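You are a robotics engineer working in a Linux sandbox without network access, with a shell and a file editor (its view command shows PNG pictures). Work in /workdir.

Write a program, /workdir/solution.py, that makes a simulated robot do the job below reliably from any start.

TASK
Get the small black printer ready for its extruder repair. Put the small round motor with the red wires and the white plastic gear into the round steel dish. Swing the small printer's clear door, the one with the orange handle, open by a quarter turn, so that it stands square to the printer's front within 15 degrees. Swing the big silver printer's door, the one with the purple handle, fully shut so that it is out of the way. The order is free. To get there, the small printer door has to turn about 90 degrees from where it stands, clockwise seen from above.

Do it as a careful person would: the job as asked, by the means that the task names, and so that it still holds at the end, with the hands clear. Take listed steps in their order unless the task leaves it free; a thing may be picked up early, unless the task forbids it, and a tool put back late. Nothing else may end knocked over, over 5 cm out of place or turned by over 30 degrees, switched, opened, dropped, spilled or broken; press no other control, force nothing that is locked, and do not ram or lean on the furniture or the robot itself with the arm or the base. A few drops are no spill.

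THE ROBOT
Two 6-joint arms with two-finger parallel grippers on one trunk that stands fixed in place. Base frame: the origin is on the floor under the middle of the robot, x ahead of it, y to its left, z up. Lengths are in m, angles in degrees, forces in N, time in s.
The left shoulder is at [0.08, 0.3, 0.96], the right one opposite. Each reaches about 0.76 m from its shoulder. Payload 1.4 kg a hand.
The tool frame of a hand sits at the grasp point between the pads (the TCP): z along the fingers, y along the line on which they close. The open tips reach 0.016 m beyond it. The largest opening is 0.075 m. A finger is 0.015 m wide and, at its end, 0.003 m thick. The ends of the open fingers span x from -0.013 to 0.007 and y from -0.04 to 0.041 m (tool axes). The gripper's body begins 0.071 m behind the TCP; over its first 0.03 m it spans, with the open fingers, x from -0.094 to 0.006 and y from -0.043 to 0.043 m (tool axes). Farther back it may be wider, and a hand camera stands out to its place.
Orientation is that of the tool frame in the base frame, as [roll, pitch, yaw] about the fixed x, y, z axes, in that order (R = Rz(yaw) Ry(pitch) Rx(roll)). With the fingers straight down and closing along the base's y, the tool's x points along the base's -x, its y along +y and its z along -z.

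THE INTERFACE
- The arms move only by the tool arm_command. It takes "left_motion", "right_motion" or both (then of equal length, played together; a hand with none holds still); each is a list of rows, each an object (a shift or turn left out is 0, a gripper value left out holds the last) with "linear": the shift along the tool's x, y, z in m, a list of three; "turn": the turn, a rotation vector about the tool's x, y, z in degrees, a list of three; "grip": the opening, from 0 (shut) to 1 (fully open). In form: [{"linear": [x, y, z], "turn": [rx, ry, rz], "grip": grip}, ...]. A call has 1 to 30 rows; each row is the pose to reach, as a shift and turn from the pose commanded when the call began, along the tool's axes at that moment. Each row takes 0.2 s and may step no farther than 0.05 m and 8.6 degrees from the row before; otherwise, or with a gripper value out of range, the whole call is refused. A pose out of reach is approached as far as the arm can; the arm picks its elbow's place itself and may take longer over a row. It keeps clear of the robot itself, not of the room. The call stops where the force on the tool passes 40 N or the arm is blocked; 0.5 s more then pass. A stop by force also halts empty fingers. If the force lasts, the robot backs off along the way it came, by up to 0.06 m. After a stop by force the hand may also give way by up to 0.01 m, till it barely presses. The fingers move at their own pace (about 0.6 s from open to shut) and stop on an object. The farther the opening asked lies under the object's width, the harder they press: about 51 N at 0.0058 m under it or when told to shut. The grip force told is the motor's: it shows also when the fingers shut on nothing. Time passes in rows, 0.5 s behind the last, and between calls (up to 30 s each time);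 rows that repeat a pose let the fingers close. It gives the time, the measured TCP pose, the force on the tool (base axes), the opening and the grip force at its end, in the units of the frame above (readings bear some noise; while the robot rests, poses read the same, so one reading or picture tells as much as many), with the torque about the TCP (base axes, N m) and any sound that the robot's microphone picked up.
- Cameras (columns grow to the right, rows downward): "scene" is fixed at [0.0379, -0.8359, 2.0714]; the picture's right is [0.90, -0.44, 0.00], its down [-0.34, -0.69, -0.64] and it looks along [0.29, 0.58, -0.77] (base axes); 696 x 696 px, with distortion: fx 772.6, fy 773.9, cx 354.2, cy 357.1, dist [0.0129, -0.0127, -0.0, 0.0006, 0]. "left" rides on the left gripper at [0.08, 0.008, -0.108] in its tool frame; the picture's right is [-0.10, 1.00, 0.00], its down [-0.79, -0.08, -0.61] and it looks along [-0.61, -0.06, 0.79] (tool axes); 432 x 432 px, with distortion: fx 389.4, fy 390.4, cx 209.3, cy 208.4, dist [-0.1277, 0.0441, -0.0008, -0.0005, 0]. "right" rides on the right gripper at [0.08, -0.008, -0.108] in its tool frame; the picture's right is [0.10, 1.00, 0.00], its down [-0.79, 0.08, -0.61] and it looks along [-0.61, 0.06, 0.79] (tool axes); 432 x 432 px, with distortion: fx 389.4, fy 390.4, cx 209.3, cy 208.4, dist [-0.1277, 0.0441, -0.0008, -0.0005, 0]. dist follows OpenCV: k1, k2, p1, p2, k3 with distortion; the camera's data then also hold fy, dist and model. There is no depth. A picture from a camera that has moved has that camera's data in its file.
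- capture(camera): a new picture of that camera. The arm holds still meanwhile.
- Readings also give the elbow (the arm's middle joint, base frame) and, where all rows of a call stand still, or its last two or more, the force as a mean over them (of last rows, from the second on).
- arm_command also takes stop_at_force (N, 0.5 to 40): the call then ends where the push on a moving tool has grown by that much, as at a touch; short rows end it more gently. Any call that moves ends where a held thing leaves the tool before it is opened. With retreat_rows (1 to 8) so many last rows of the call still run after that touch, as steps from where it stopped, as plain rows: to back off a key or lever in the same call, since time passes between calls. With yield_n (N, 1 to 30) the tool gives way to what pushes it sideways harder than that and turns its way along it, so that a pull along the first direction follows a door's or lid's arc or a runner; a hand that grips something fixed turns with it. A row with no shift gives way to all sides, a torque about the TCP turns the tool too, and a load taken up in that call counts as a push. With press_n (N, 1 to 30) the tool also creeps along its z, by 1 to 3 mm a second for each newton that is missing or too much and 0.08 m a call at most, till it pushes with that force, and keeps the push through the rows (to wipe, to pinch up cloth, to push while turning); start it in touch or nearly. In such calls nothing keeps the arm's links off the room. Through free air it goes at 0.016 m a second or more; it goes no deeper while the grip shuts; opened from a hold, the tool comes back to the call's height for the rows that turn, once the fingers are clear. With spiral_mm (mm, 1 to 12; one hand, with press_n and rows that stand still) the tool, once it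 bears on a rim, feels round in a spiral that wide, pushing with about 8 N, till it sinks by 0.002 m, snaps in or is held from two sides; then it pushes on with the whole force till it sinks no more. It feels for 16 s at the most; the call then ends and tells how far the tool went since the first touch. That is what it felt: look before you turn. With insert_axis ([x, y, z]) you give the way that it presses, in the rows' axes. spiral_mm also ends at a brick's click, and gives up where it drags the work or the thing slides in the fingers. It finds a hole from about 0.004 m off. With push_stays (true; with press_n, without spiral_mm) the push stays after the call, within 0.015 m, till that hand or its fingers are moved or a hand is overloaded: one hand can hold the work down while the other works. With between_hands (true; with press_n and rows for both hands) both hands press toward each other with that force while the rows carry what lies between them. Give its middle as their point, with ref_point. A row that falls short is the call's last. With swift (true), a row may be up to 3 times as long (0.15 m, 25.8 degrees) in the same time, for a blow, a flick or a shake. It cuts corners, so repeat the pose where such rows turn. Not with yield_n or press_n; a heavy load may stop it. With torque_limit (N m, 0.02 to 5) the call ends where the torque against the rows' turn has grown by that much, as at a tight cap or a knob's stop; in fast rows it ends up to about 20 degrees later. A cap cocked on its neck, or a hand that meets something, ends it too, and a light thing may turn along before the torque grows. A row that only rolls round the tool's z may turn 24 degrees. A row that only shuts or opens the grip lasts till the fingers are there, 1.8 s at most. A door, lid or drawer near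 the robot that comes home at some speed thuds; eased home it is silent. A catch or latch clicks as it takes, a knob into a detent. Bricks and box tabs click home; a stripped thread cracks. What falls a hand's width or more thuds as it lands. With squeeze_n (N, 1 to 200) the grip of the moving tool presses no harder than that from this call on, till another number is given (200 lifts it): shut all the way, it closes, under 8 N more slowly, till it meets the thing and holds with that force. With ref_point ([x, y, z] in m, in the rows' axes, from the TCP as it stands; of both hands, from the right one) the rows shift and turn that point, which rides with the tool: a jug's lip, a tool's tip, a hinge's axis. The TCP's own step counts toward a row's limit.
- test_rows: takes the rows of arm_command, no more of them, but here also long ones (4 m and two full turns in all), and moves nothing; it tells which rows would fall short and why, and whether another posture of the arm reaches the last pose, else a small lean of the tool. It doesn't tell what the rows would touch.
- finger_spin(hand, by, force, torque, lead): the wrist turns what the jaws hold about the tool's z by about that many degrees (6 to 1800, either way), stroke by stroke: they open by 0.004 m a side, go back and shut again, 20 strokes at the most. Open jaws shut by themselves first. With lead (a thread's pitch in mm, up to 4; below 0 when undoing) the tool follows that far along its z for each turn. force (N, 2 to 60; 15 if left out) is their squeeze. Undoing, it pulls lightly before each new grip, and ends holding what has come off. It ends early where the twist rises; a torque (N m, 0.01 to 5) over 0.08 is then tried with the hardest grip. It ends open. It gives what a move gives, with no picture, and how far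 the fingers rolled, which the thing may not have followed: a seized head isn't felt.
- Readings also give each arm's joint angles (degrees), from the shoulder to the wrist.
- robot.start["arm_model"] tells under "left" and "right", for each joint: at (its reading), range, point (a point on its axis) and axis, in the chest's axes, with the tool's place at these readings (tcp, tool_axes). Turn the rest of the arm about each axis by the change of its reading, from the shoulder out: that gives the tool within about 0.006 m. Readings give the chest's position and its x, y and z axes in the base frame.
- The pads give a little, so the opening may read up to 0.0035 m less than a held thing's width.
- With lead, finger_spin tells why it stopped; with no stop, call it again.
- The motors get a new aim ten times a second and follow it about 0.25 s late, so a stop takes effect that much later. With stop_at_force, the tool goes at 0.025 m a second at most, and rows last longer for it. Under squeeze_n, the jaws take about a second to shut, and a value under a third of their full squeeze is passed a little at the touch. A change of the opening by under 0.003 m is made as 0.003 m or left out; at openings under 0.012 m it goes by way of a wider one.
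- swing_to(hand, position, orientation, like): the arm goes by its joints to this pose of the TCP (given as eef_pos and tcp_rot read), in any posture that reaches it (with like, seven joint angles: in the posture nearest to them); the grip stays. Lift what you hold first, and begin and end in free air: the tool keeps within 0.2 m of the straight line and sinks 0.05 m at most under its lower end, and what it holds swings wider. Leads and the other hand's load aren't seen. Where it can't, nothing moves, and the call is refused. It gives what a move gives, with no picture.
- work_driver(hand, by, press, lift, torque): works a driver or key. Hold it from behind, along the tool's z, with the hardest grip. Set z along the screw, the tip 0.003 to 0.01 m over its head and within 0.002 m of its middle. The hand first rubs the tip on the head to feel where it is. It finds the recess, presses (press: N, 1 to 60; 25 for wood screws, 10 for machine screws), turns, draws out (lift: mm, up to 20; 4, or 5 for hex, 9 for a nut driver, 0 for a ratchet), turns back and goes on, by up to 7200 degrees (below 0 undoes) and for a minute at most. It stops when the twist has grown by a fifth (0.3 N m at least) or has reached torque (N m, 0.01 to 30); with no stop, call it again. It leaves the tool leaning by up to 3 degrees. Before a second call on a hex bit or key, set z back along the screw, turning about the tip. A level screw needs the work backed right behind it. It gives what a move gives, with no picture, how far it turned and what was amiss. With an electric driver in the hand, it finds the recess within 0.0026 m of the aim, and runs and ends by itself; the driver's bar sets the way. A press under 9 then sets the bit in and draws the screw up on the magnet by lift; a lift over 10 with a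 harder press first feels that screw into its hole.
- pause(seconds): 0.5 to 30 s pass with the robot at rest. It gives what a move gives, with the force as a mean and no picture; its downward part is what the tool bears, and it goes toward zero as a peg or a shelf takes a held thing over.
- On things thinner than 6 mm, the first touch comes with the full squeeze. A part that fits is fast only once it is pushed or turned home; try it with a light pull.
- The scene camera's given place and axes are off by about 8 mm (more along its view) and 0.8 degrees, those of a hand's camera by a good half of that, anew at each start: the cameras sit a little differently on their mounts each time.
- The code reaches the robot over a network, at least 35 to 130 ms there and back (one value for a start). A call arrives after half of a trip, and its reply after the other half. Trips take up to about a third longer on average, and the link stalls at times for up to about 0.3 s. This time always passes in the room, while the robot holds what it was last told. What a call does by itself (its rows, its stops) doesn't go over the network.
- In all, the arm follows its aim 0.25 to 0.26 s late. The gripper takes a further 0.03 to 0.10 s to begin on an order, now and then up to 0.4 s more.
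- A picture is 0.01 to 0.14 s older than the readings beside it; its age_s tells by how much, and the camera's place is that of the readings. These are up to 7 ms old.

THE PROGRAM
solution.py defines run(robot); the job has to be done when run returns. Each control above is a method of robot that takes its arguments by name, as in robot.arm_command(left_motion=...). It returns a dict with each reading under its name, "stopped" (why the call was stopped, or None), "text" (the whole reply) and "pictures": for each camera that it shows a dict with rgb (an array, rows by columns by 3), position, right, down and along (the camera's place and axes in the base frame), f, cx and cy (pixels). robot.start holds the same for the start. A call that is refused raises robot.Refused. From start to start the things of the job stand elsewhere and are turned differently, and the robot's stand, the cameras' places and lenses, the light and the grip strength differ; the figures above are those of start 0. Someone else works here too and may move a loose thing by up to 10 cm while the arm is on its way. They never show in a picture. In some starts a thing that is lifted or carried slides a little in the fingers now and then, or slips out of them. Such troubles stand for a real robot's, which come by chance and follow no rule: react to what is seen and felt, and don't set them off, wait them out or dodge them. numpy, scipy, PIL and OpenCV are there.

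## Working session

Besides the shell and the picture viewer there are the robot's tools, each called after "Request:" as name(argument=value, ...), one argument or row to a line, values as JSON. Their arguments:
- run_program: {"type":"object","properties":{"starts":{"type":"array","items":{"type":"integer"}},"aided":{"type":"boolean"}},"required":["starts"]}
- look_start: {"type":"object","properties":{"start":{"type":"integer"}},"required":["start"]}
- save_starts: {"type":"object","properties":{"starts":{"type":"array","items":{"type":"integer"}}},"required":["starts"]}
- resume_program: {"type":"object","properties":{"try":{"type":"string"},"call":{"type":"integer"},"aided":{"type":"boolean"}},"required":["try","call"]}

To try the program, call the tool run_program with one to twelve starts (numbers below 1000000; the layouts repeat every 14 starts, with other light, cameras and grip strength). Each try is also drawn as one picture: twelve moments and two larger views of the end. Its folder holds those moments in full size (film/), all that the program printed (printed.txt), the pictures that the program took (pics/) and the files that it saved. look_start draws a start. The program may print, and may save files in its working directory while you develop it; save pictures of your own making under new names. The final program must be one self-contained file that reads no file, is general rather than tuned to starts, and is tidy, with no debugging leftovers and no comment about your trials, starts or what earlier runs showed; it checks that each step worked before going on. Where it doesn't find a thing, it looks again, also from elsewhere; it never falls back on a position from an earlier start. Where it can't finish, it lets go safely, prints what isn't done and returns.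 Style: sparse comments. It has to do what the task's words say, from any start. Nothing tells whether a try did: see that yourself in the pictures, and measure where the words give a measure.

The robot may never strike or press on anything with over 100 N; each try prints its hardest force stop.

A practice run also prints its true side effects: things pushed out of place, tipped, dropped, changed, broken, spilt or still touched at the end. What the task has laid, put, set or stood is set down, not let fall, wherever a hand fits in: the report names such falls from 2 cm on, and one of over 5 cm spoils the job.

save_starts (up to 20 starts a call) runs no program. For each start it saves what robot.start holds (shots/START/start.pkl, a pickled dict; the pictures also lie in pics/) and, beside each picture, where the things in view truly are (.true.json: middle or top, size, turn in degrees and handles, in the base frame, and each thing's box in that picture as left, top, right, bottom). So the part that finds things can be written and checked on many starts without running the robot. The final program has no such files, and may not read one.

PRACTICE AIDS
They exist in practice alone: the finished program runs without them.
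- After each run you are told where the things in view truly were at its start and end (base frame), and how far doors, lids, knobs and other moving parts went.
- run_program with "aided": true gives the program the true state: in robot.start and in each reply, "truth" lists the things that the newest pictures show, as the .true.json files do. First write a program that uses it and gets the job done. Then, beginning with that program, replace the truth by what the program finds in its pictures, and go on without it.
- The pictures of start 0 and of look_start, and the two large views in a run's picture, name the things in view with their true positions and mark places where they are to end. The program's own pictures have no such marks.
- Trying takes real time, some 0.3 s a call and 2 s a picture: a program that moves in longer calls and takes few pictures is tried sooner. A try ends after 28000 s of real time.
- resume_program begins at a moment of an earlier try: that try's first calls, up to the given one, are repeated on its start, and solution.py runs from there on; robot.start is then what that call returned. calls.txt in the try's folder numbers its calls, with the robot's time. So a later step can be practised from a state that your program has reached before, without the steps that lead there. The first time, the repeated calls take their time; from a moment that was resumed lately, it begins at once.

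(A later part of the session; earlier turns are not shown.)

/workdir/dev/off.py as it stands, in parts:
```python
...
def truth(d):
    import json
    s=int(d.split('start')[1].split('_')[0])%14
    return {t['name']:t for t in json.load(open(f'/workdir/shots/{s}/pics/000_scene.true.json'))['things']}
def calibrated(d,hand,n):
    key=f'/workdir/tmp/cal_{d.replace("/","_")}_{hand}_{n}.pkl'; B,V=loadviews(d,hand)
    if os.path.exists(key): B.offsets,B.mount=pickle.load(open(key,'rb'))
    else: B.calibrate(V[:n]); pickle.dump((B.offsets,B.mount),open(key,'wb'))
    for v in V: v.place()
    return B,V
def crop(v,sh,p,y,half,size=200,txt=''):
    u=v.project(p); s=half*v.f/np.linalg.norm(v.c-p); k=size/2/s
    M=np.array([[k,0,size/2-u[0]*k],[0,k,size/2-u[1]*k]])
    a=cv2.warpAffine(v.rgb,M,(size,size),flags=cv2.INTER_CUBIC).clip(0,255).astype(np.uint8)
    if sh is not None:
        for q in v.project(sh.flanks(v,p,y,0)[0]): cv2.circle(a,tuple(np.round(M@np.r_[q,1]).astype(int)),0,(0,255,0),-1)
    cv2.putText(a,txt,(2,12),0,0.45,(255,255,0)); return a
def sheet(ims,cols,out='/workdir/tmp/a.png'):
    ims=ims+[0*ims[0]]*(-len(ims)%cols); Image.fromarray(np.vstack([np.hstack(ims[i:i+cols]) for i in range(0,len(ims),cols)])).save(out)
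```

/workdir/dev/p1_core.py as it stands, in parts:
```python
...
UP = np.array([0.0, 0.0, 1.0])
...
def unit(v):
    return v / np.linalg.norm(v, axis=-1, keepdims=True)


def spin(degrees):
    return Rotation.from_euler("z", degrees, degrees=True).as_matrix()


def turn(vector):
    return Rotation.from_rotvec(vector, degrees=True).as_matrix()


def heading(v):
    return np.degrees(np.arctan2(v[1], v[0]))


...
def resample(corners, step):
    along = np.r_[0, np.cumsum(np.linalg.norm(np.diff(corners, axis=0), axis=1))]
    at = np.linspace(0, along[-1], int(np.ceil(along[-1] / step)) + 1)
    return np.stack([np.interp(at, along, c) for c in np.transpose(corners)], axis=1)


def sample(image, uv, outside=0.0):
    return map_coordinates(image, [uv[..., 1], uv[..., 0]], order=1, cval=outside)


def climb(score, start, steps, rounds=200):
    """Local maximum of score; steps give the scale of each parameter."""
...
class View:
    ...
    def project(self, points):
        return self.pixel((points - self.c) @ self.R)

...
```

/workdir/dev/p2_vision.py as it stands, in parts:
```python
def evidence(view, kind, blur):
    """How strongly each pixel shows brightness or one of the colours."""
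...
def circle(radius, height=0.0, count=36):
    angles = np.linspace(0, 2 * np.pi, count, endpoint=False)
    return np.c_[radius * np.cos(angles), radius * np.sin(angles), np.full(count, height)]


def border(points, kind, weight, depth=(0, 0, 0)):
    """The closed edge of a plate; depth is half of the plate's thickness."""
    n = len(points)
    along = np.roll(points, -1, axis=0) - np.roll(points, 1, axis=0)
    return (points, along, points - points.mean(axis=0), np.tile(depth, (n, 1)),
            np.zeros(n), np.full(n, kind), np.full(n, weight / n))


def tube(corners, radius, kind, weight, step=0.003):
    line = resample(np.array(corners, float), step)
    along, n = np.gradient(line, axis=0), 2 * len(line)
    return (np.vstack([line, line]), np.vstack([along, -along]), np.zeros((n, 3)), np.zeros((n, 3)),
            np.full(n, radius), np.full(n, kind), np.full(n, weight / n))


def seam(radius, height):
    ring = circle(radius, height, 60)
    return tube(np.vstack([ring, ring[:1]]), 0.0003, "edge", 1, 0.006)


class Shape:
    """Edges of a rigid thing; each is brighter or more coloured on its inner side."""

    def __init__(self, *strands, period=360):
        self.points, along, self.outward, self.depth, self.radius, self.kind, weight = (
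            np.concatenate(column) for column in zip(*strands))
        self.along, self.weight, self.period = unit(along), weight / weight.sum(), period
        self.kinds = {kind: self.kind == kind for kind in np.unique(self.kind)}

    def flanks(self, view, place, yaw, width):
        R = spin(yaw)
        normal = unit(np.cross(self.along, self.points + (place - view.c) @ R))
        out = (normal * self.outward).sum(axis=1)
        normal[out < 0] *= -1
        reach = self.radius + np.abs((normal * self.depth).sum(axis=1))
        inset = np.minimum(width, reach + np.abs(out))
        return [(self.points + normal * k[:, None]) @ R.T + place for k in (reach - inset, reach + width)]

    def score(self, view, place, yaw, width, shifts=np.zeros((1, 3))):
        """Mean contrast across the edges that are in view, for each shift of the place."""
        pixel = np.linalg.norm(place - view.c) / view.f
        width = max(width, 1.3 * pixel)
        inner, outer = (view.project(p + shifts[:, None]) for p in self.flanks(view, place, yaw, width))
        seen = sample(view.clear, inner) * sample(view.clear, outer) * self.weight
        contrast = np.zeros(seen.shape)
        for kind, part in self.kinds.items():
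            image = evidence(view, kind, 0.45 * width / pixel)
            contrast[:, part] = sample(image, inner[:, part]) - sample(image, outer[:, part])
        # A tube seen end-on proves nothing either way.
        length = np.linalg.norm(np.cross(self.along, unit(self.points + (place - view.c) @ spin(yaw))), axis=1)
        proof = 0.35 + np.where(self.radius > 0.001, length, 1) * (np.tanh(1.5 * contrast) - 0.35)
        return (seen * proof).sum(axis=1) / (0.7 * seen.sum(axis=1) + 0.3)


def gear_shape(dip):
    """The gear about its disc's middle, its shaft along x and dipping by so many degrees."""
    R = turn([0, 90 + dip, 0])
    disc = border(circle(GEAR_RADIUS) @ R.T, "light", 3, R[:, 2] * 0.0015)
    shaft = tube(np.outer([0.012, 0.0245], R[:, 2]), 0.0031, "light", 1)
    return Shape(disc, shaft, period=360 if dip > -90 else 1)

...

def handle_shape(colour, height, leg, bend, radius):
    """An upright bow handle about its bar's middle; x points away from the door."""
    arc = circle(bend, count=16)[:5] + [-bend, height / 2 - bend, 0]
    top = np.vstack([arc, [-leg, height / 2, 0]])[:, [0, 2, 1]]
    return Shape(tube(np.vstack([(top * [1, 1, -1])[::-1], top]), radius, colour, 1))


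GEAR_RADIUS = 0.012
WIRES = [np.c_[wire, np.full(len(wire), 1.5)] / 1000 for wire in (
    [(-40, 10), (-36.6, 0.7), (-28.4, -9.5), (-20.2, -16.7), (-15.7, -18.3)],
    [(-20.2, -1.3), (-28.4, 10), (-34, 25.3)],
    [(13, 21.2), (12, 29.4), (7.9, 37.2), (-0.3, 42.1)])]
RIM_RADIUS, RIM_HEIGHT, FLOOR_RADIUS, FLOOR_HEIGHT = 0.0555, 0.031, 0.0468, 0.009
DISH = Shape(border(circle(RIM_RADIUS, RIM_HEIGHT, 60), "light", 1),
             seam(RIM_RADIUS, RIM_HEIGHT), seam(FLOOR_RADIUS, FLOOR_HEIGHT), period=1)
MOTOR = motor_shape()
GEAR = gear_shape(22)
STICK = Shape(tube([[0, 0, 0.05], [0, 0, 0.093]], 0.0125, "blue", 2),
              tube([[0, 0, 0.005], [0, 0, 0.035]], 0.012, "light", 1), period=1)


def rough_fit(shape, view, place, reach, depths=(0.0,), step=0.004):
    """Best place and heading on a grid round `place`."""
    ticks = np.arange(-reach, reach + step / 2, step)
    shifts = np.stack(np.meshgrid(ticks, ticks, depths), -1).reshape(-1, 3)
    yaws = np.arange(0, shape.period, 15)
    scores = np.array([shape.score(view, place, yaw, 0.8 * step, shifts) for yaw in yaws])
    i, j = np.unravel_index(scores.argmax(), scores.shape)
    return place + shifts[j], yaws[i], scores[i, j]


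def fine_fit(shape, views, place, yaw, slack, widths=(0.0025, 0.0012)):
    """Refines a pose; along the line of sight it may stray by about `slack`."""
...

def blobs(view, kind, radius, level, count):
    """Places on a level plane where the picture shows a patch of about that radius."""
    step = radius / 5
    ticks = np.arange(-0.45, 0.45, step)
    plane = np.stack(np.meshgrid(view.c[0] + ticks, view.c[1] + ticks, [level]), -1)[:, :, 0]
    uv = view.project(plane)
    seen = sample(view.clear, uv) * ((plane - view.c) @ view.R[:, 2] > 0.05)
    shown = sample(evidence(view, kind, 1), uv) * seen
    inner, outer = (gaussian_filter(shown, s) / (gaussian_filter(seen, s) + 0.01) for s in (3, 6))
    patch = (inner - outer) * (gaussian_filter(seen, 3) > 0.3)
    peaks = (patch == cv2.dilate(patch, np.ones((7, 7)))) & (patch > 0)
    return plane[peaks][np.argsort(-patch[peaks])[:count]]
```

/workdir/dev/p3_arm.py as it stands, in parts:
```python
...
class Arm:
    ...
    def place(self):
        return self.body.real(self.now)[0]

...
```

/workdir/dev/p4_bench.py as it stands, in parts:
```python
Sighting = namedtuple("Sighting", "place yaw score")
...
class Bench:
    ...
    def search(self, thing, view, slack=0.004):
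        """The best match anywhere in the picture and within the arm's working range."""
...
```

```bash
cd /workdir; cat dev/p5_doors.py; echo ------; cat dev/t8.py; echo -----; cat dev/t9.py; echo -----; cat dev/debug.py; echo ----; cat dev/off.py; echo; cat dev/mk.sh dev/show.sh
```

```text
# hinge: its place from the handle's bar, in the handle's axes; approach: the tool's heading at the handle.
Door = namedtuple("Door", "name shape colour hinge approach opening looks")

SMALL_DOOR = Door("small printer's door", handle_shape("orange", 0.088, 0.03, 0.013, 0.0045), "orange",
                  np.array([-0.025, -0.213, 0]), -5, 0.03,
                  [((0.42, 0.26, 1.02), 5, 45), ((0.48, 0.18, 0.98), 15, 30), ((0.45, 0.35, 1.05), -8, 40),
                   ((0.40, 0.20, 1.00), -10, 35), ((0.40, 0.30, 1.00), 25, 35)])
BIG_DOOR = Door("big printer's door", handle_shape("purple", 0.11, 0.03, 0.013, 0.0055), "purple",
                np.array([-0.062, 0.318, 0]), 25, 0.038,
                [((0.30, -0.33, 0.98), 10, 50), ((0.28, -0.42, 1.08), 10, 50), ((0.28, -0.52, 1.00), 15, 42),
                 ((0.26, -0.62, 1.04), 18, 40), ((0.30, -0.25, 1.00), 20, 40), ((0.26, -0.55, 1.00), -10, 40)])
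# Where a handle lies in the tool frame when the camera sees all of it from close by.
IN_SIGHT = np.array([-0.05, 0, 0.11])


def search_handle(door, view, near=None):
    """Tries the handle's bar on the pixels of its colour, at a range of distances, facing the camera's side."""
    uv = np.argwhere((evidence(view, door.colour, 1) * view.clear)[::3, ::3] > 0.6)[:, ::-1] * 3
    rays = view.sight(uv[::len(uv) // 1000 + 1]) @ view.R.T if len(uv) else np.zeros((0, 3))
    layers = [view.c + far * rays for far in np.geomspace(0.16, 0.65, 24)]
    layers = [places if near is None else places[np.linalg.norm(places - near, axis=1) < 0.06] for places in layers]
    found = []
    for side in (-85, -45, 45, 85):
        rough = []
        for places in filter(len, layers):
            middle = places.mean(axis=0)
            yaw = heading(view.c - middle) + side
            scores = door.shape.score(view, middle, yaw, 0.004, places - middle)
            rough.append(Sighting(places[scores.argmax()], yaw, scores.max()))
        if rough:
            found.append(Sighting(*fine_fit(door.shape, [view], *best_of(rough)[:2], 0.04)))
    # Seen end-on, the bow is a mere line that fits at any distance.
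    best = best_of(s for s in found if 15 < abs(wrap(s.yaw - heading(view.c - s.place))) < 120)
    log('handle', best and best.place * 1000, best and round(best.yaw), best and round(best.score, 2), [(round(s.yaw), round(float(s.score), 2)) for s in found])
    return best if best and best.score > (0.6 if near is None else 0.45) else None


class Swing:
    """Finds a door's handle and leads it round the hinge."""

    def __init__(self, arm, door):
        self.arm, self.door, self.radius = arm, door, np.linalg.norm(door.hinge)
        self.seen = None

    def find(self, views=()):
        found = [search_handle(self.door, view) for view in views]
        self.arm.grip(FULL_GAP)
        for pose in self.door.looks[len(views):]:
            if any(s and s.score > 0.7 for s in found):
                break
            found.append(search_handle(self.door, self.arm.look_from(pose)))
        self.seen = best_of(found)
        if not self.seen:
            raise Setback(f"the handle of the {self.door.name} is not to be seen")

    def stance(self):
        yaws = sorted(np.arange(-60, 36, 5), key=lambda yaw: abs(yaw - self.door.approach + 1))
        for yaw in [yaw for yaw in yaws if abs(wrap(self.seen.yaw + 180 - yaw)) > 38][:4]:
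            for down in (10, 5, 0, -5, -10):
                R = aim(yaw, down)
                if self.arm.reaches([self.seen.place - R @ IN_SIGHT, self.seen.place + 0.012 * R[:, 2]], yaw, down):
                    return yaw, down
        self.seen = None
        raise Setback(f"the {self.door.name} is out of reach")

    def inspect(self):
        """Brings the hand in front of the handle and measures it from there."""
        if not self.seen:
            self.find()
        for _ in range(3):
            near = self.seen
            yaw, down = self.stance()
            self.arm.move(near.place - aim(yaw, down) @ IN_SIGHT, yaw, down, self.door.opening)
            view = self.arm.look()
            self.seen = search_handle(self.door, view, near.place) or search_handle(self.door, view)
            if not self.seen:
                break
            if np.linalg.norm(self.seen.place - near.place) < 0.015:
                return self.seen.place
        raise Setback(f"the handle of the {self.door.name} is not where it was")

    def angle(self, a, b):
        """The turn that takes the handle from one place to the other."""
        return 2 * np.degrees(np.arcsin(min(1, level_distance(a, b) / (2 * self.radius))))

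    def turn_by(self, goal, stride):
        """Turns the door clockwise, `stride` degrees at a time; tells whether it met its stop."""
        arm = self.arm
        try:
            for back in (0.055, 0.025, 0.002):
                arm.move(self.seen.place - back * aim(arm.yaw, arm.down)[:, 2], step=0.015, exact=back < 0.05)
            arm.grip(0, squeeze_n=200)
            return self.lead(goal, stride)
        finally:
            arm.relax()
            arm.grip(self.door.opening)
            arm.move(arm.place - 0.05 * aim(arm.yaw, arm.down)[:, 2], step=0.015)

    def lead(self, goal, stride):
        arm, sense = self.arm, np.sign(goal)
        start, yaw, facing = arm.place, arm.yaw, self.seen.yaw
        track, hinge = [], start + spin(facing) @ self.door.hinge
        asked = turned = 0
        latched = False
        while True:
            if not 0.006 < arm.now.gap < 0.016:
                raise Setback(f"the fingers are not on the handle of the {self.door.name}")
            if latched or np.radians(asked - turned) * self.radius > 0.04:
                return True
            if turned > abs(goal) - 1.5:
                return False
            latched = "click" in arm.text and sense * goal > 120
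            step = 1 if latched else min(stride, abs(goal) - turned, 5 + turned)
            angles = sense * np.linspace(asked, asked + step, 5)[1:]
            arm.follow([hinge + spin(-a) @ (start - hinge) for a in angles], yaw - 0.35 * angles)
            asked, turned = asked + step, self.angle(start, arm.place)
            track.append(arm.place)

            def fit(x):
                radii = np.linalg.norm((track - start - spin(facing + x[0]) @ self.door.hinge)[:, :2], axis=1)
                return -(((radii - self.radius) / 0.003) ** 2).sum() - (x[0] / 6) ** 2

            skew = climb(fit, [0], [2])[0][0]
            hinge = start + spin(facing + skew) @ self.door.hinge
            self.seen = Sighting(arm.place, facing + skew - sense * turned, 0)
            log(f'asked {asked:.1f} turned {turned:.1f} skew {skew:.1f}', [t['now'] for t in arm.robot.last.get('truth', []) if 'door' in t['name']])


def open_small_door(swing, shut):
    """`shut` keeps the place of the handle before the door was first moved."""
    for _ in range(3):
        place = swing.inspect()
        shut.append(place)
        missing = 90 - swing.angle(shut[0], place)
        log('missing', missing)
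        if abs(missing) < 6:
            return
        swing.turn_by(missing, 15)
    raise Setback("the small printer's door does not stand square")


def shut_big_door(swing):
    for _ in range(3):
        swing.inspect()
        if swing.turn_by(170, 4):
            home = swing.seen
            rebound = (swing.inspect() - home.place) @ spin(home.yaw)[:, 0]
            log('rebound', rebound * 1000)
            if rebound < 0.012:
                return
    raise Setback("the big printer's door does not stay shut")
------


def run(robot):
    L, R = Arm(robot, 'left'), Arm(robot, 'right')
    L.body.calibrate([L.look_from(p) for p in SURVEY])
    log('calib', L.body.offsets, L.body.mount * 1000)
    try:
        open_small_door(Swing(L, SMALL_DOOR), [])
    except Setback as e:
        log('SETBACK', e)
    L.move((0.33, 0.33, 1.0), 0, 60)
    R.move((0.32, -0.3, 0.95), 0, 70)
    views = [R.look_from(p) for p in BIG_DOOR.looks[:4]]
    n = len(R.body.calibrate(views))
    log('calib', R.body.offsets, R.body.mount * 1000, n)
    s = Swing(R, BIG_DOOR)
    try:
        s.find(views); shut_big_door(s)
    except Setback as e:
        log('SETBACK', e)
    R.move((0.35, -0.3, 1.0), 0, 60)
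-----


def run(robot):
    L=Arm(robot,'left'); b=Bench(L); b.survey()
    rng=np.random.default_rng(int(abs(L.body.mount[0])*1e7))
    for part,nm in ((THE_MOTOR,'small round motor'),(THE_GEAR,'white gear')):
        for k in range(5):
            try:
                hold=b.pick(part); d=b.known['dish'].place; u=unit((hold.origin-d)*[1,1,0])
                off=rng.uniform(0.05,0.082) if k else rng.uniform(0.075,0.1)
                h=hold.origin[2]-b.level+0.042
                L.move(b.over(hold.origin,h),step=0.015); L.move(b.over(hold.origin,h),exact=True)
                y=L.body.bearing(d)+rng.uniform(-60,60)
                L.move(b.over(d+u*(off+0.03),h),y,step=0.025)
                L.move(b.over(d+u*(off-0.02),h),gap=L.now.gap+0.012,step=0.022)
            except Setback as e:
                log('SETBACK',e); L.grip(0.06); b.rise(); continue
            p=d+u*off; L.grip(0.075); b.rise()
            for h,dy in ((0.15,0),(0.11,-45),(0.11,45)):
                y=L.body.bearing(p)+dy
                L.move(b.over(p,h)-spin(y)@[0.03,0,0],y,90); L.look()
            t=robot.truth[nm]; r=level_distance(np.array(t['centre']),np.array(robot.truth['steel parts dish']['centre']))
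            log('DROP',part.name,'off',round(off*1000),'cap',robot.n-3,t['centre'],t['yaw'],'tilt',t['tilt'],'r',round(r*1000))
            b.rise()
            if r<0.05 or t['centre'][2]>0.7625: break
            b.known[part.name]=b.search(part,L.look())
            if not b.known[part.name]: break
-----


import pickle as _pk, time as _time
np.set_printoptions(precision=1, suppress=True, linewidth=200)
def log(*a):
    with open('log.txt', 'a') as f: print(*a, file=f)
class Spy:
    def __init__(s, robot):
        s.r = robot; s.start = robot.start; s.Refused = robot.Refused; s.n = 0; s.last = robot.start; s.calls = 0; s.truth = {t['name']: t for t in robot.start.get('truth', [])}
    def __getattr__(s, k):
        s.calls += 1
        return getattr(s.r, k)
    def capture(s, camera):
        s.calls += 1
        c = s.r.capture(camera=camera); c['read'] = s.last
        s.truth.update({t['name']: t for t in c.get('truth', [])})
        _pk.dump(c, open(f'cap_{s.n:03d}.pkl', 'wb')); log(f'   [{s.calls}] cap {s.n} {camera}'); s.n += 1
        return c
    def arm_command(s, **k):
        s.calls += 1
        s.last = s.r.arm_command(**k); return s.last
_play = Arm.play
def _logged(self, poses, grip=None, **o):
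    try: _play(self, poses, grip, **o)
    finally: _note(self, poses)
def _note(self, poses):
    r = self.robot.last
    extra = [l for l in r['text'].split('\n') if l and not l.startswith(('left', 'right', 'chest', 't:'))]
    log(f"   [{self.robot.calls}] {self.hand[0]} t{r['t']:.1f} n{len(poses)} at", self.place * 1000, 'lag', (self.now.p - poses[-1][0]) * 1000, Rotation.from_matrix(self.now.R @ poses[-1][1].T).as_rotvec(degrees=True), f'yaw {self.yaw:.0f} dn {self.down:.0f} F', self.now.force, f'gap {self.now.gap*1000:.1f}', r['stopped'] or '', *extra)
Arm.play = _logged
_run = run
def run(robot):
    t0 = _time.time()
    _run(Spy(robot)); log('real time', round(_time.time() - t0))
----
import glob,pickle,sys,os,time
for f in sorted(glob.glob('/workdir/dev/p[0-9]_*.py')): exec(compile(open(f).read(),f,'exec'))
np.set_printoptions(precision=1,suppress=True,linewidth=190)
from PIL import Image
def loadviews(d,hand):
    st=pickle.load(open('/workdir/shots/0/start.pkl','rb'))
    B=Body(st,hand); V=[]
    for f in sorted(glob.glob(d+'/cap_[0-9]*.pkl')):
        c=pickle.load(open(f,'rb'))
        if hand in c['pictures']:
            v=View(c['pictures'][hand],Reading(c['read'],hand),B); v.truth={t['name']:t for t in c.get('truth',[])}; v.name=f; V.append(v)
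    return B,V
def truth(d):
    import json
    s=int(d.split('start')[1].split('_')[0])%14
    return {t['name']:t for t in json.load(open(f'/workdir/shots/{s}/pics/000_scene.true.json'))['things']}
def calibrated(d,hand,n):
    key=f'/workdir/tmp/cal_{d.replace("/","_")}_{hand}_{n}.pkl'; B,V=loadviews(d,hand)
    if os.path.exists(key): B.offsets,B.mount=pickle.load(open(key,'rb'))
    else: B.calibrate(V[:n]); pickle.dump((B.offsets,B.mount),open(key,'wb'))
    for v in V: v.place()
    return B,V
def crop(v,sh,p,y,half,size=200,txt=''):
    u=v.project(p); s=half*v.f/np.linalg.norm(v.c-p); k=size/2/s
    M=np.array([[k,0,size/2-u[0]*k],[0,k,size/2-u[1]*k]])
    a=cv2.warpAffine(v.rgb,M,(size,size),flags=cv2.INTER_CUBIC).clip(0,255).astype(np.uint8)
    if sh is not None:
        for q in v.project(sh.flanks(v,p,y,0)[0]): cv2.circle(a,tuple(np.round(M@np.r_[q,1]).astype(int)),0,(0,255,0),-1)
    cv2.putText(a,txt,(2,12),0,0.45,(255,255,0)); return a
def sheet(ims,cols,out='/workdir/tmp/a.png'):
    ims=ims+[0*ims[0]]*(-len(ims)%cols); Image.fromarray(np.vstack([np.hstack(ims[i:i+cols]) for i in range(0,len(ims),cols)])).save(out)

#!/bin/sh
# mk.sh final | mk.sh debug | mk.sh <test file>
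cd /workdir
case $1 in
final) cat dev/p[0-9]_*.py | grep -v '^ *log(' > solution.py;;
debug) cat dev/p[0-9]_*.py dev/debug.py > solution.py;;
*) cat dev/p[0-9]_*.py $1 dev/debug.py > solution.py;;
esac
python3 -m py_compile solution.py
#!/bin/sh
# compact log: show.sh rundir [from] [to]
sed -e 's/array(//g; s/np.float64//g; s/  */ /g' /workdir/runs/$1/log.txt | sed -n "${2:-1},${3:-\$}p" | cut -c1-${W:-200}
```

```bash
cd /workdir; ls runs; grep 'DROP\|SETBACK' runs/012_start*/log.txt | cut -c1-260
```

```text
002_start0
003_start0
003_start11
004_start0
005_start11
005_start12
005_start7
005_start9
006_start10
006_start4
007_start10
007_start8
008_start0
009_start3
009_start9
010_start20
010_start21
010_start9
011_start0
011_start1
011_start11
011_start2
011_start3
011_start5
011_start6
011_start7
012_start14
012_start15
012_start16
012_start17
012_start18
012_start19
runs/012_start14/log.txt:DROP motor off 91 cap 8 [0.467, 0.165, 0.76] -6.0 tilt 0 r 144
runs/012_start14/log.txt:DROP motor off 76 cap 14 [0.463, 0.185, 0.76] -20.0 tilt 0 r 123
runs/012_start14/log.txt:DROP motor off 71 cap 20 [0.482, 0.2, 0.76] -52.0 tilt 0 r 117
runs/012_start14/log.txt:DROP motor off 64 cap 26 [0.457, 0.202, 0.76] 1.0 tilt 0 r 105
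runs/012_start14/log.txt:DROP motor off 57 cap 32 [0.442, 0.209, 0.76] -16.0 tilt 0 r 95
runs/012_start14/log.txt:DROP gear off 95 cap 38 [0.286, 0.292, 0.758] 30.0 tilt 24 r 138
runs/012_start14/log.txt:DROP gear off 70 cap 44 [0.327, 0.293, 0.758] 53.0 tilt 31 r 97
runs/012_start14/log.txt:DROP gear off 60 cap 50 [0.338, 0.277, 0.758] -41.0 tilt 24 r 90
runs/012_start14/log.txt:DROP gear off 59 cap 56 [0.331, 0.289, 0.758] 45.0 tilt 38 r 94
runs/012_start14/log.txt:DROP gear off 71 cap 62 [0.314, 0.273, 0.758] -65.0 tilt 38 r 114
runs/012_start15/log.txt:DROP motor off 96 cap 8 [0.471, 0.111, 0.76] -168.0 tilt 0 r 189
runs/012_start15/log.txt:DROP motor off 74 cap 14 [0.426, 0.13, 0.76] 144.0 tilt 0 r 166
runs/012_start15/log.txt:DROP motor off 71 cap 20 [0.412, 0.103, 0.76] 145.0 tilt 0 r 194
runs/012_start15/log.txt:DROP motor off 65 cap 26 [0.423, 0.128, 0.76] -166.0 tilt 0 r 168
runs/012_start15/log.txt:DROP motor off 70 cap 32 [0.419, 0.148, 0.76] -46.0 tilt 0 r 148
runs/012_start15/log.txt:DROP gear off 87 cap 38 [0.354, 0.302, 0.758] 24.0 tilt 94 r 76
runs/012_start15/log.txt:DROP gear off 63 cap 44 [0.348, 0.292, 0.763] -137.0 tilt 90 r 84
runs/012_start16/log.txt:DROP motor off 88 cap 8 [0.438, 0.106, 0.76] -175.0 tilt 0 r 143
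runs/012_start16/log.txt:DROP motor off 78 cap 14 [0.396, 0.109, 0.76] 116.0 tilt 0 r 108
runs/012_start16/log.txt:DROP motor off 51 cap 20 [0.371, 0.118, 0.774] 91.0 tilt 35 r 85
runs/012_start16/log.txt:DROP gear off 79 cap 25 [0.357, 0.261, 0.758] -9.0 tilt 54 r 84
runs/012_start16/log.txt:SETBACK the fingers missed the gear
runs/012_start16/log.txt:DROP gear off 60 cap 34 [0.35, 0.256, 0.758] -62.0 tilt 39 r 93
runs/012_start16/log.txt:DROP gear off 52 cap 40 [0.327, 0.263, 0.758] 180.0 tilt 38 r 92
runs/012_start16/log.txt:DROP gear off 66 cap 46 [0.304, 0.292, 0.758] 146.0 tilt 28 r 119
runs/012_start17/log.txt:DROP motor off 87 cap 8 [0.376, 0.075, 0.76] -52.0 tilt 0 r 114
runs/012_start17/log.txt:DROP motor off 58 cap 14 [0.337, 0.102, 0.78] 9.0 tilt 43 r 68
runs/012_start17/log.txt:DROP gear off 97 cap 19 [0.301, 0.266, 0.758] -168.0 tilt 23 r 114
runs/012_start17/log.txt:DROP gear off 57 cap 25 [0.289, 0.286, 0.758] 108.0 tilt 23 r 134
runs/012_start17/log.txt:SETBACK the gear is not where it was
runs/012_start17/log.txt:DROP gear off 68 cap 33 [0.285, 0.264, 0.758] 85.0 tilt 36 r 112
runs/012_start17/log.txt:DROP gear off 51 cap 39 [0.298, 0.218, 0.763] 26.0 tilt 90 r 66
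runs/012_start18/log.txt:DROP motor off 80 cap 8 [0.453, 0.136, 0.76] -79.0 tilt 0 r 116
runs/012_start18/log.txt:DROP motor off 50 cap 14 [0.42, 0.155, 0.775] -34.0 tilt 37 r 78
runs/012_start18/log.txt:DROP gear off 100 cap 19 [0.249, 0.304, 0.758] 145.0 tilt 23 r 150
runs/012_start18/log.txt:DROP gear off 74 cap 25 [0.274, 0.306, 0.758] 107.0 tilt 24 r 135
runs/012_start18/log.txt:DROP gear off 62 cap 31 [0.264, 0.262, 0.758] -163.0 tilt 31 r 111
runs/012_start18/log.txt:DROP gear off 62 cap 37 [0.256, 0.259, 0.758] 166.0 tilt 33 r 116
runs/012_start18/log.txt:DROP gear off 64 cap 43 [0.246, 0.271, 0.758] 61.0 tilt 135 r 131
runs/012_start19/log.txt:DROP motor off 82 cap 8 [0.371, 0.09, 0.76] 94.0 tilt 0 r 150
runs/012_start19/log.txt:DROP motor off 75 cap 14 [0.338, 0.119, 0.76] 77.0 tilt 0 r 112
runs/012_start19/log.txt:DROP motor off 60 cap 20 [0.368, 0.08, 0.76] 140.0 tilt 0 r 158
runs/012_start19/log.txt:DROP motor off 55 cap 26 [0.345, 0.098, 0.76] 86.0 tilt 0 r 134
runs/012_start19/log.txt:DROP motor off 66 cap 32 [0.37, 0.074, 0.76] 166.0 tilt 0 r 164
runs/012_start19/log.txt:DROP gear off 91 cap 38 [0.337, 0.328, 0.758] -155.0 tilt 130 r 101
runs/012_start19/log.txt:DROP gear off 60 cap 44 [0.315, 0.262, 0.768] -178.0 tilt 118 r 33
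```

```bash
cd /workdir; cat > tmp/d1.py <<'E'
exec(open('/workdir/dev/off.py').read())
def log(*a): pass
cases=[('012_start16',20,'small round motor'),('012_start17',14,'small round motor'),('012_start18',14,'small round motor'),('012_start15',44,'white gear'),('012_start17',39,'white gear'),('012_start19',44,'white gear')]
ims=[]
for d,c,nm in cases:
    B,V=calibrated('runs/'+d,'left',6)
    for k in range(3):
        v=V[c+k]; t=v.truth.get(nm) or V[c].truth[nm]
        ims.append(crop(v,None,np.array(t['centre']),0,0.06,260,f'{d} {c+k}'))
    print(d,t)
sheet(ims,6)
E
python3 tmp/d1.py
```

```text
012_start16 {'name': 'small round motor', 'centre': [0.371, 0.118, 0.774], 'size': [0.072, 0.071, 0.022], 'yaw': 91.0, 'tilt': 35, 'foot_top_z': [0.736, 0.812]}
012_start17 {'name': 'small round motor', 'centre': [0.337, 0.102, 0.78], 'size': [0.072, 0.071, 0.022], 'yaw': 9.0, 'tilt': 43, 'foot_top_z': [0.738, 0.822]}
012_start18 {'name': 'small round motor', 'centre': [0.42, 0.155, 0.775], 'size': [0.072, 0.071, 0.022], 'yaw': -34.0, 'tilt': 37, 'foot_top_z': [0.744, 0.807]}
012_start15 {'name': 'white gear', 'centre': [0.348, 0.292, 0.763], 'size': [0.027, 0.024, 0.024], 'yaw': -137.0, 'tilt': 90, 'foot_top_z': [0.75, 0.777]}
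012_start17 {'name': 'white gear', 'centre': [0.298, 0.218, 0.763], 'size': [0.027, 0.024, 0.024], 'yaw': 26.0, 'tilt': 90, 'foot_top_z': [0.75, 0.777]}
012_start19 {'name': 'white gear', 'centre': [0.315, 0.262, 0.768], 'size': [0.027, 0.024, 0.024], 'yaw': -178.0, 'tilt': 118, 'foot_top_z': [0.748, 0.789]}
```

View /workdir/tmp/a.png

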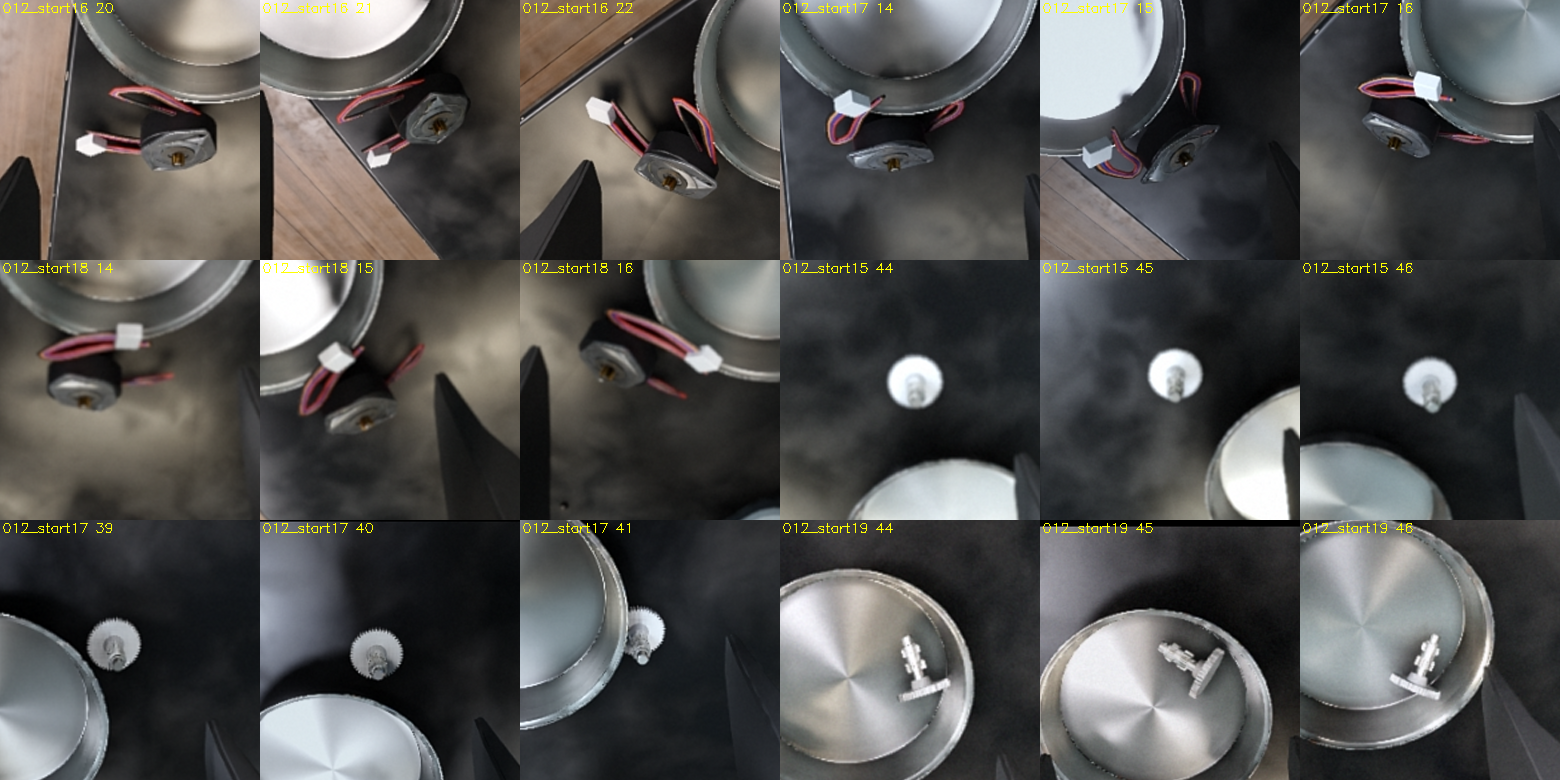

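```bash
cd /workdir; cat dev/t6.py
mkdir -p dev/old; cp dev/p[0-9]_*.py dev/old/; for d in runs/011*; do echo $d $(ls $d/cap_*.pkl | wc -l); done; tail -5 runs/011_start1/log.txt | cut -c1-200
```

```text
def run(robot):
    L=Arm(robot,'left'); b=Bench(L); b.survey()
    def tr(): log('TRUTH',{k[-5:]:(t['centre'],t['yaw'],t['tilt']) for k,t in robot.truth.items() if k in('white gear','small round motor','steel parts dish')})
    tr()
    for part in (THE_MOTOR,THE_GEAR):
        for k in range(4):
            try:
                b.put(part,b.pick(part)); log('PUT',part.name); break
            except Setback as e:
                log('SETBACK',e); p=L.place; L.grip(0.075); b.rise()
                if 'left the tool' in str(e) or 'slipped' in str(e):
                    for h,dy in ((0.15,0),(0.1,0),(0.12,50)):
                        y=L.body.bearing(p)+dy
                        L.move(b.over(p,h)+spin(y)@[0.02,0,0],y,90); L.look()
                    tr()
        d=b.known['dish'].place; b.rise()
        L.move(b.over(d,0.11)+spin(L.body.bearing(d))@[0.02,0,0],L.body.bearing(d),90,0.075); L.look()
        tr()
        b.rise()
runs/011_start0 11
runs/011_start1 14
runs/011_start11 15
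runs/011_start2 14
runs/011_start3 20
runs/011_start5 14
runs/011_start6 16
runs/011_start7 14
   [56] l t77.1 n10 at [408.9 230.8 863.9] lag [-2.5  1.2  2.6] [0.1 0.3 0.6] yaw -11 dn 90 F [-6.6  1.2 -0.4] gap 75.0 
   [57] cap 13 left
TRUTH {'motor': ([0.394, 0.227, 0.771], 99.0, 0), ' dish': ([0.396, 0.233, 0.766], 41.0, 0), ' gear': ([0.384, 0.215, 0.768], 52.0, 22)}
   [58] l t78.1 n2 at [406.7 231.4 894.9] lag [-2.2  0.6 -6.5] [0.3 1.1 0.5] yaw -11 dn 90 F [-1.3  0.5 -3.6] gap 75.0 
real time 131
```

```bash
cd /workdir; python3 - <<'E'
s=open('dev/old/p2_vision.py').read()
head=s[:s.index('class Shape:')]
head=head.replace('''def seam(radius, height):
    ring = circle(radius, height, 60)
    return tube(np.vstack([ring, ring[:1]]), 0.0003, "edge", 1, 0.006)
''','''def seam(radius, height, step=0.006):
    ring = circle(radius, height, 60)
    return tube(np.vstack([ring, ring[:1]]), 0.0003, "edge", 1, step)
''')
body='''class Shape:
    """Edges of a rigid thing; each is brighter or more coloured on its inner side."""

    def __init__(self, *strands):
        self.points, along, self.outward, self.depth, self.radius, self.kind, weight = (
            np.concatenate(column) for column in zip(*strands))
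        self.along, self.weight = unit(along), weight / weight.sum()
        self.kinds = {kind: self.kind == kind for kind in np.unique(self.kind)}

    def score(self, view, place, R, width, shifts=np.zeros((1, 3))):
        """Mean contrast across the edges that are in view, for each shift of the place."""
        pixel = np.linalg.norm(place - view.c) / view.f
        width = max(width, 1.3 * pixel)
        normal = np.cross(self.along, unit(self.points + (place - view.c) @ R))
        length = np.linalg.norm(normal, axis=1)
        out = (normal * self.outward).sum(axis=1) / length
        normal /= np.where(out < 0, -length, length)[:, None]
        reach = self.radius + np.abs((normal * self.depth).sum(axis=1))
        inner, outer = (view.project((self.points + normal * k[:, None]) @ R.T + place + shifts[:, None])
                        for k in (reach - np.minimum(width, reach + np.abs(out)), reach + width))
        seen = sample(view.clear, inner) * sample(view.clear, outer) * self.weight
        contrast = np.zeros(seen.shape)
        for kind, part in self.kinds.items():
            image = evidence(view, kind, 0.45 * width / pixel)
            contrast[:, part] = sample(image, inner[:, part]) - sample(image, outer[:, part])
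        # A tube seen end-on proves nothing either way.
        proof = 0.35 + np.where(self.radius > 0.001, length, 1) * (np.tanh(1.5 * contrast) - 0.35)
        return (seen * proof).sum(axis=1) / (0.7 * seen.sum(axis=1) + 0.3)


class Sighting(namedtuple("Sighting", "place R score", defaults=[0])):
    @property
    def yaw(self):
        return heading(self.R[:, 0])


def ranked(sightings):
    return sorted(filter(None, sightings), key=lambda s: -s.score)


def best_of(sightings):
    return next(iter(ranked(sightings)), None)


def rough_fit(shape, views, guess, reach, depths=(0.0,), step=0.004):
    """Best place on a grid round the guess."""
    ticks = np.arange(-reach, reach + step / 2, step)
    shifts = np.stack(np.meshgrid(ticks, ticks, depths), -1).reshape(-1, 3)
    scores = np.mean([shape.score(view, guess.place, guess.R, 0.8 * step, shifts) for view in views], axis=0)
    return Sighting(guess.place + shifts[scores.argmax()], guess.R, scores.max())


def fine_fit(shape, views, guess, slack, widths=(0.0025, 0.0012), turns=UP[None]):
    """Refines a pose, turning it about the given axes; along the line of sight it may stray by about `slack`."""
    ray = unit(guess.place - views[-1].c)
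    side = unit(np.cross(ray, UP + [0.01, 0, 0]))
    axes, x = np.array([side, np.cross(ray, side), ray]), np.zeros(3 + len(turns))

    def pose(x):
        return guess.place + x[:3] @ axes, turn(x[3:] @ turns) @ guess.R

    for width in widths:
        def score(x):
            return np.mean([shape.score(view, *pose(x), width)[0] for view in views]) - 0.01 * (x[2] / slack) ** 2
        steps = [width, width, min(slack, 4 * width)] + [2500 * width] * len(turns)
        x, value = climb(score, x, steps, 40 * len(x))
    return Sighting(*pose(x), value)


'''
tail=s[s.index('def blobs('):]
shapes='''

def handle_shape(colour, height, leg, bend, radius):
    """An upright bow handle about its bar's middle; x points away from the door."""
    arc = circle(bend, count=16)[:5] + [-bend, height / 2 - bend, 0]
    top = np.vstack([arc, [-leg, height / 2, 0]])[:, [0, 2, 1]]
    return Shape(tube(np.vstack([(top * [1, 1, -1])[::-1], top]), radius, colour, 1))


def plate(corners, height):
    corners = np.vstack([corners, corners[:1]])
    return resample(np.c_[corners, np.full(len(corners), height)], 3)[:-1] / 1000


# The motor's origin is the middle of its back, the gear's that of its disc; z runs along their shafts.
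HALF_FLANGE = np.array([[23.4, 1.5], [20.4, 5.2], [9.4, 13.3], [4.2, 15.7], [0, 16.2],
                        [-4.2, 15.7], [-9.4, 13.3], [-20.4, 5.2], [-23.4, 1.5]])
FLANGE = plate(np.vstack([HALF_FLANGE, -HALF_FLANGE]), 14) @ spin(20).T
PLUG = plate(np.array([[-47.8, 11], [-35.2, 11], [-35.2, 22.2], [-47.8, 22.2]]), 5)
WIRES = [np.c_[wire, np.full(len(wire), 1.5)] / 1000 for wire in (
    [(-40, 10), (-36.6, 0.7), (-28.4, -9.5), (-20.2, -16.7), (-15.7, -18.3)],
    [(-20.2, -1.3), (-28.4, 10), (-34, 25.3)],
    [(13, 21.2), (12, 29.4), (7.9, 37.2), (-0.3, 42.1)])]
RIM_RADIUS, RIM_HEIGHT, FLOOR_RADIUS, FLOOR_HEIGHT = 0.0555, 0.031, 0.0468, 0.009

DISH = Shape(border(circle(RIM_RADIUS, RIM_HEIGHT, 60), "light", 1),
             seam(RIM_RADIUS, RIM_HEIGHT), seam(FLOOR_RADIUS, FLOOR_HEIGHT))
MOTOR = Shape(border(FLANGE, "light", 3), border(PLUG, "light", 1),
              *(tube(wire, 0.0026, "red", len(wire) / 5) for wire in WIRES))
GEAR = Shape(border(circle(0.012), "light", 3, UP * 0.0015), tube([UP * 0.012, UP * 0.0245], 0.0031, "light", 1))
STICK = Shape(tube([UP * 0.05, UP * 0.093], 0.0125, "blue", 2), tube([UP * 0.005, UP * 0.035], 0.012, "light", 1))
'''
open('dev/p2_vision.py','w').write(head+body+tail.rstrip('\n')+'\n'+shapes)
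E
python3 - <<'E'
s=open('/workdir/dev/off.py').read()
s=s.replace("for f in sorted(glob.glob('/workdir/dev/p[0-9]_*.py'))","def log(*a): pass\nfor f in sorted(glob.glob('/workdir/dev/p[0-%s]_*.py'%os.environ.get('UPTO','9')))")
s=s.replace("for q in v.project(sh.flanks(v,p,y,0)[0]):","for q in v.project(sh.points@y.T+p):")
open('/workdir/dev/off.py','w').write(s)
E
cat > tmp/tm.py <<'E'
import os; os.environ['UPTO']='2'
exec(open('/workdir/dev/off.py').read())
cases=[('012_start16',[20,21,22]),('012_start17',[14,15,16]),('012_start18',[14,15,16]),('007_start8',[9,10,12,13,14,33])]
ims=[]
for d,cs in cases[3:]:
    B,V=calibrated('runs/'+d,'left',6)
    for c in cs:
        v=V[c]; ims.append(crop(v,None,np.array([0.398,0.18,0.77]),0,0.06,260,f'{d} {c}'))
        print(c,v.truth.get('small round motor'))
sheet(ims,6)
E
python3 tmp/tm.py
```

```text
9 {'name': 'small round motor', 'centre': [0.405, 0.187, 0.781], 'size': [0.072, 0.071, 0.022], 'yaw': 105.0, 'tilt': 90, 'foot_top_z': [0.737, 0.826]}
10 {'name': 'small round motor', 'centre': [0.405, 0.187, 0.781], 'size': [0.072, 0.071, 0.022], 'yaw': 105.0, 'tilt': 90, 'foot_top_z': [0.737, 0.826]}
12 {'name': 'small round motor', 'centre': [0.405, 0.187, 0.781], 'size': [0.072, 0.071, 0.022], 'yaw': 105.0, 'tilt': 90, 'foot_top_z': [0.737, 0.826]}
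13 {'name': 'small round motor', 'centre': [0.405, 0.187, 0.781], 'size': [0.072, 0.071, 0.022], 'yaw': 105.0, 'tilt': 90, 'foot_top_z': [0.737, 0.826]}
14 {'name': 'small round motor', 'centre': [0.405, 0.187, 0.781], 'size': [0.072, 0.071, 0.022], 'yaw': 105.0, 'tilt': 90, 'foot_top_z': [0.737, 0.826]}
33 {'name': 'small round motor', 'centre': [0.405, 0.187, 0.781], 'size': [0.072, 0.071, 0.022], 'yaw': 105.0, 'tilt': 90, 'foot_top_z': [0.737, 0.826]}
```

View /workdir/tmp/a.png

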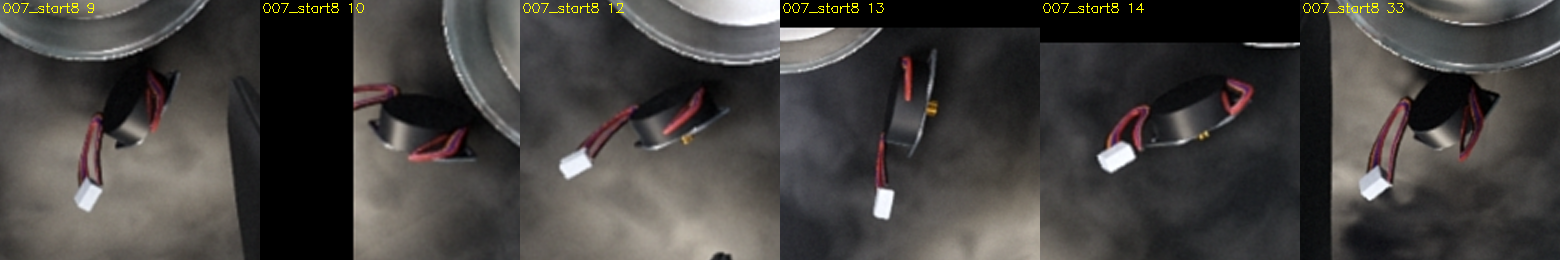

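```bash
cd /workdir; cat > tmp/tm.py <<'E'
import os; os.environ['UPTO']='2'
exec(open('/workdir/dev/off.py').read())
cases=[('012_start16',[20,21,22]),('012_start17',[14,15,16]),('012_start18',[14,15,16]),('007_start8',[9,12,13]),('012_start16',[14,15,16])]
HULL=np.vstack([circle(0.018,0,16),circle(0.018,0.014,16),PLUG[::4],PLUG[::4]*[1,1,0],[[0,0,0.021]]])
pl=np.array([[-46,16.6,2.5],[-37,16.6,2.5]])/1000
pl2=np.array([[-41.5,13,2.5],[-41.5,20,2.5]])/1000
TM=Shape(tube(pl,0.004,'light',1,0.004),tube(pl2,0.004,'light',1,0.004),*(tube(w,0.0026,'red',len(w)/4,0.005) for w in WIRES),border(FLANGE[::2],'light',1))
print(len(TM.points))
ims=[]
for d,cs in cases:
    B,V=calibrated('runs/'+d,'left',6); vs=[V[c] for c in cs]
    t=vs[0].truth['small round motor']
    import re
    level=float(re.search(r'level ([0-9.]+)',open('runs/'+d+'/log.txt').read()).group(1))
    t0=time.time()
    spot=blobs(vs[0],'red',0.035,level+0.02,1)[0]
    Rs=Rotation.random(1500,random_state=0).as_matrix()
    red=np.vstack(WIRES).mean(axis=0)
    fits=ranked(rough_fit(TM,vs,Sighting(np.r_[(spot-R@red)[:2],level-(HULL@R[2]).min()],R),0.024,step=0.008) for R in Rs)
    t1=time.time()
    for n,w in ((40,0.005),(10,0.0025),(3,0.0012)):
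        fits=ranked(fine_fit(TM,vs,s,0.02,[w],np.eye(3)) for s in fits[:n])
    t2=time.time()
    print(d,'level',round(level,4),'spot',spot*1000,'truth',t['centre'],t['tilt'],'t',round(t1-t0),round(t2-t1))
    for s in fits: print('   ',round(s.score,2),(s.place+s.R@[-0.013,0.012,0.011])*1000,'tilt',round(np.degrees(np.arccos(s.R[2,2]))),'low',round(((s.place[2]+(HULL@s.R[2]).min())-level)*1000,1),'axis',round(heading(s.R[:,2])))
    s=fits[0]
    ims+=[crop(v,TM,s.place,s.R,0.06,260,d) for v in vs]
sheet(ims,6)
E
python3 tmp/tm.py
```

```text
82
012_start16 level 0.7488 spot [563.1 -84.9 768.8] truth [0.371, 0.118, 0.774] 35 t 5 7
    0.21 [533.8 -70.1 758.3] tilt 123 low -13.6 axis -164
    0.2 [538.  -69.  762.9] tilt 110 low -9.2 axis -151
    0.19 [539.6 -67.7 766.6] tilt 142 low 5.2 axis -127
012_start17 level 0.7634 spot [ 415.  -112.1  783.4] truth [0.337, 0.102, 0.78] 43 t 5 7
    0.19 [435.5 -99.3 798.7] tilt 80 low 7.6 axis -152
    0.18 [435.2 -99.  798.3] tilt 77 low 5.6 axis -152
    0.18 [434.5 -76.  780.4] tilt 95 low -17.3 axis 56
012_start18 level 0.7479 spot [393.8 142.3 767.9] truth [0.42, 0.155, 0.775] 37 t 5 7
    0.48 [409.3 152.1 778.6] tilt 38 low 3.2 axis -29
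    0.45 [397.7 143.8 780.4] tilt 63 low 11.3 axis -11
    0.45 [398.5 142.2 778.9] tilt 63 low 9.4 axis -11
007_start8 level 0.7498 spot [391.9 172.9 769.8] truth [0.405, 0.187, 0.781] 90 t 5 7
    0.4 [399.5 179.5 782.4] tilt 91 low -0.1 axis 15
    0.4 [399.5 179.6 782.6] tilt 91 low 0.1 axis 15
    0.4 [399.5 179.5 782.5] tilt 91 low -0.0 axis 15
012_start16 level 0.7488 spot [552.4 -91.2 768.8] truth [0.396, 0.109, 0.76] 0 t 5 7
    0.31 [552.2 -62.  755.7] tilt 150 low -10.4 axis -170
    0.28 [554.8 -79.6 748.5] tilt 157 low -11.4 axis -164
    0.27 [553.7 -77.2 751.7] tilt 154 low -9.2 axis -161
```

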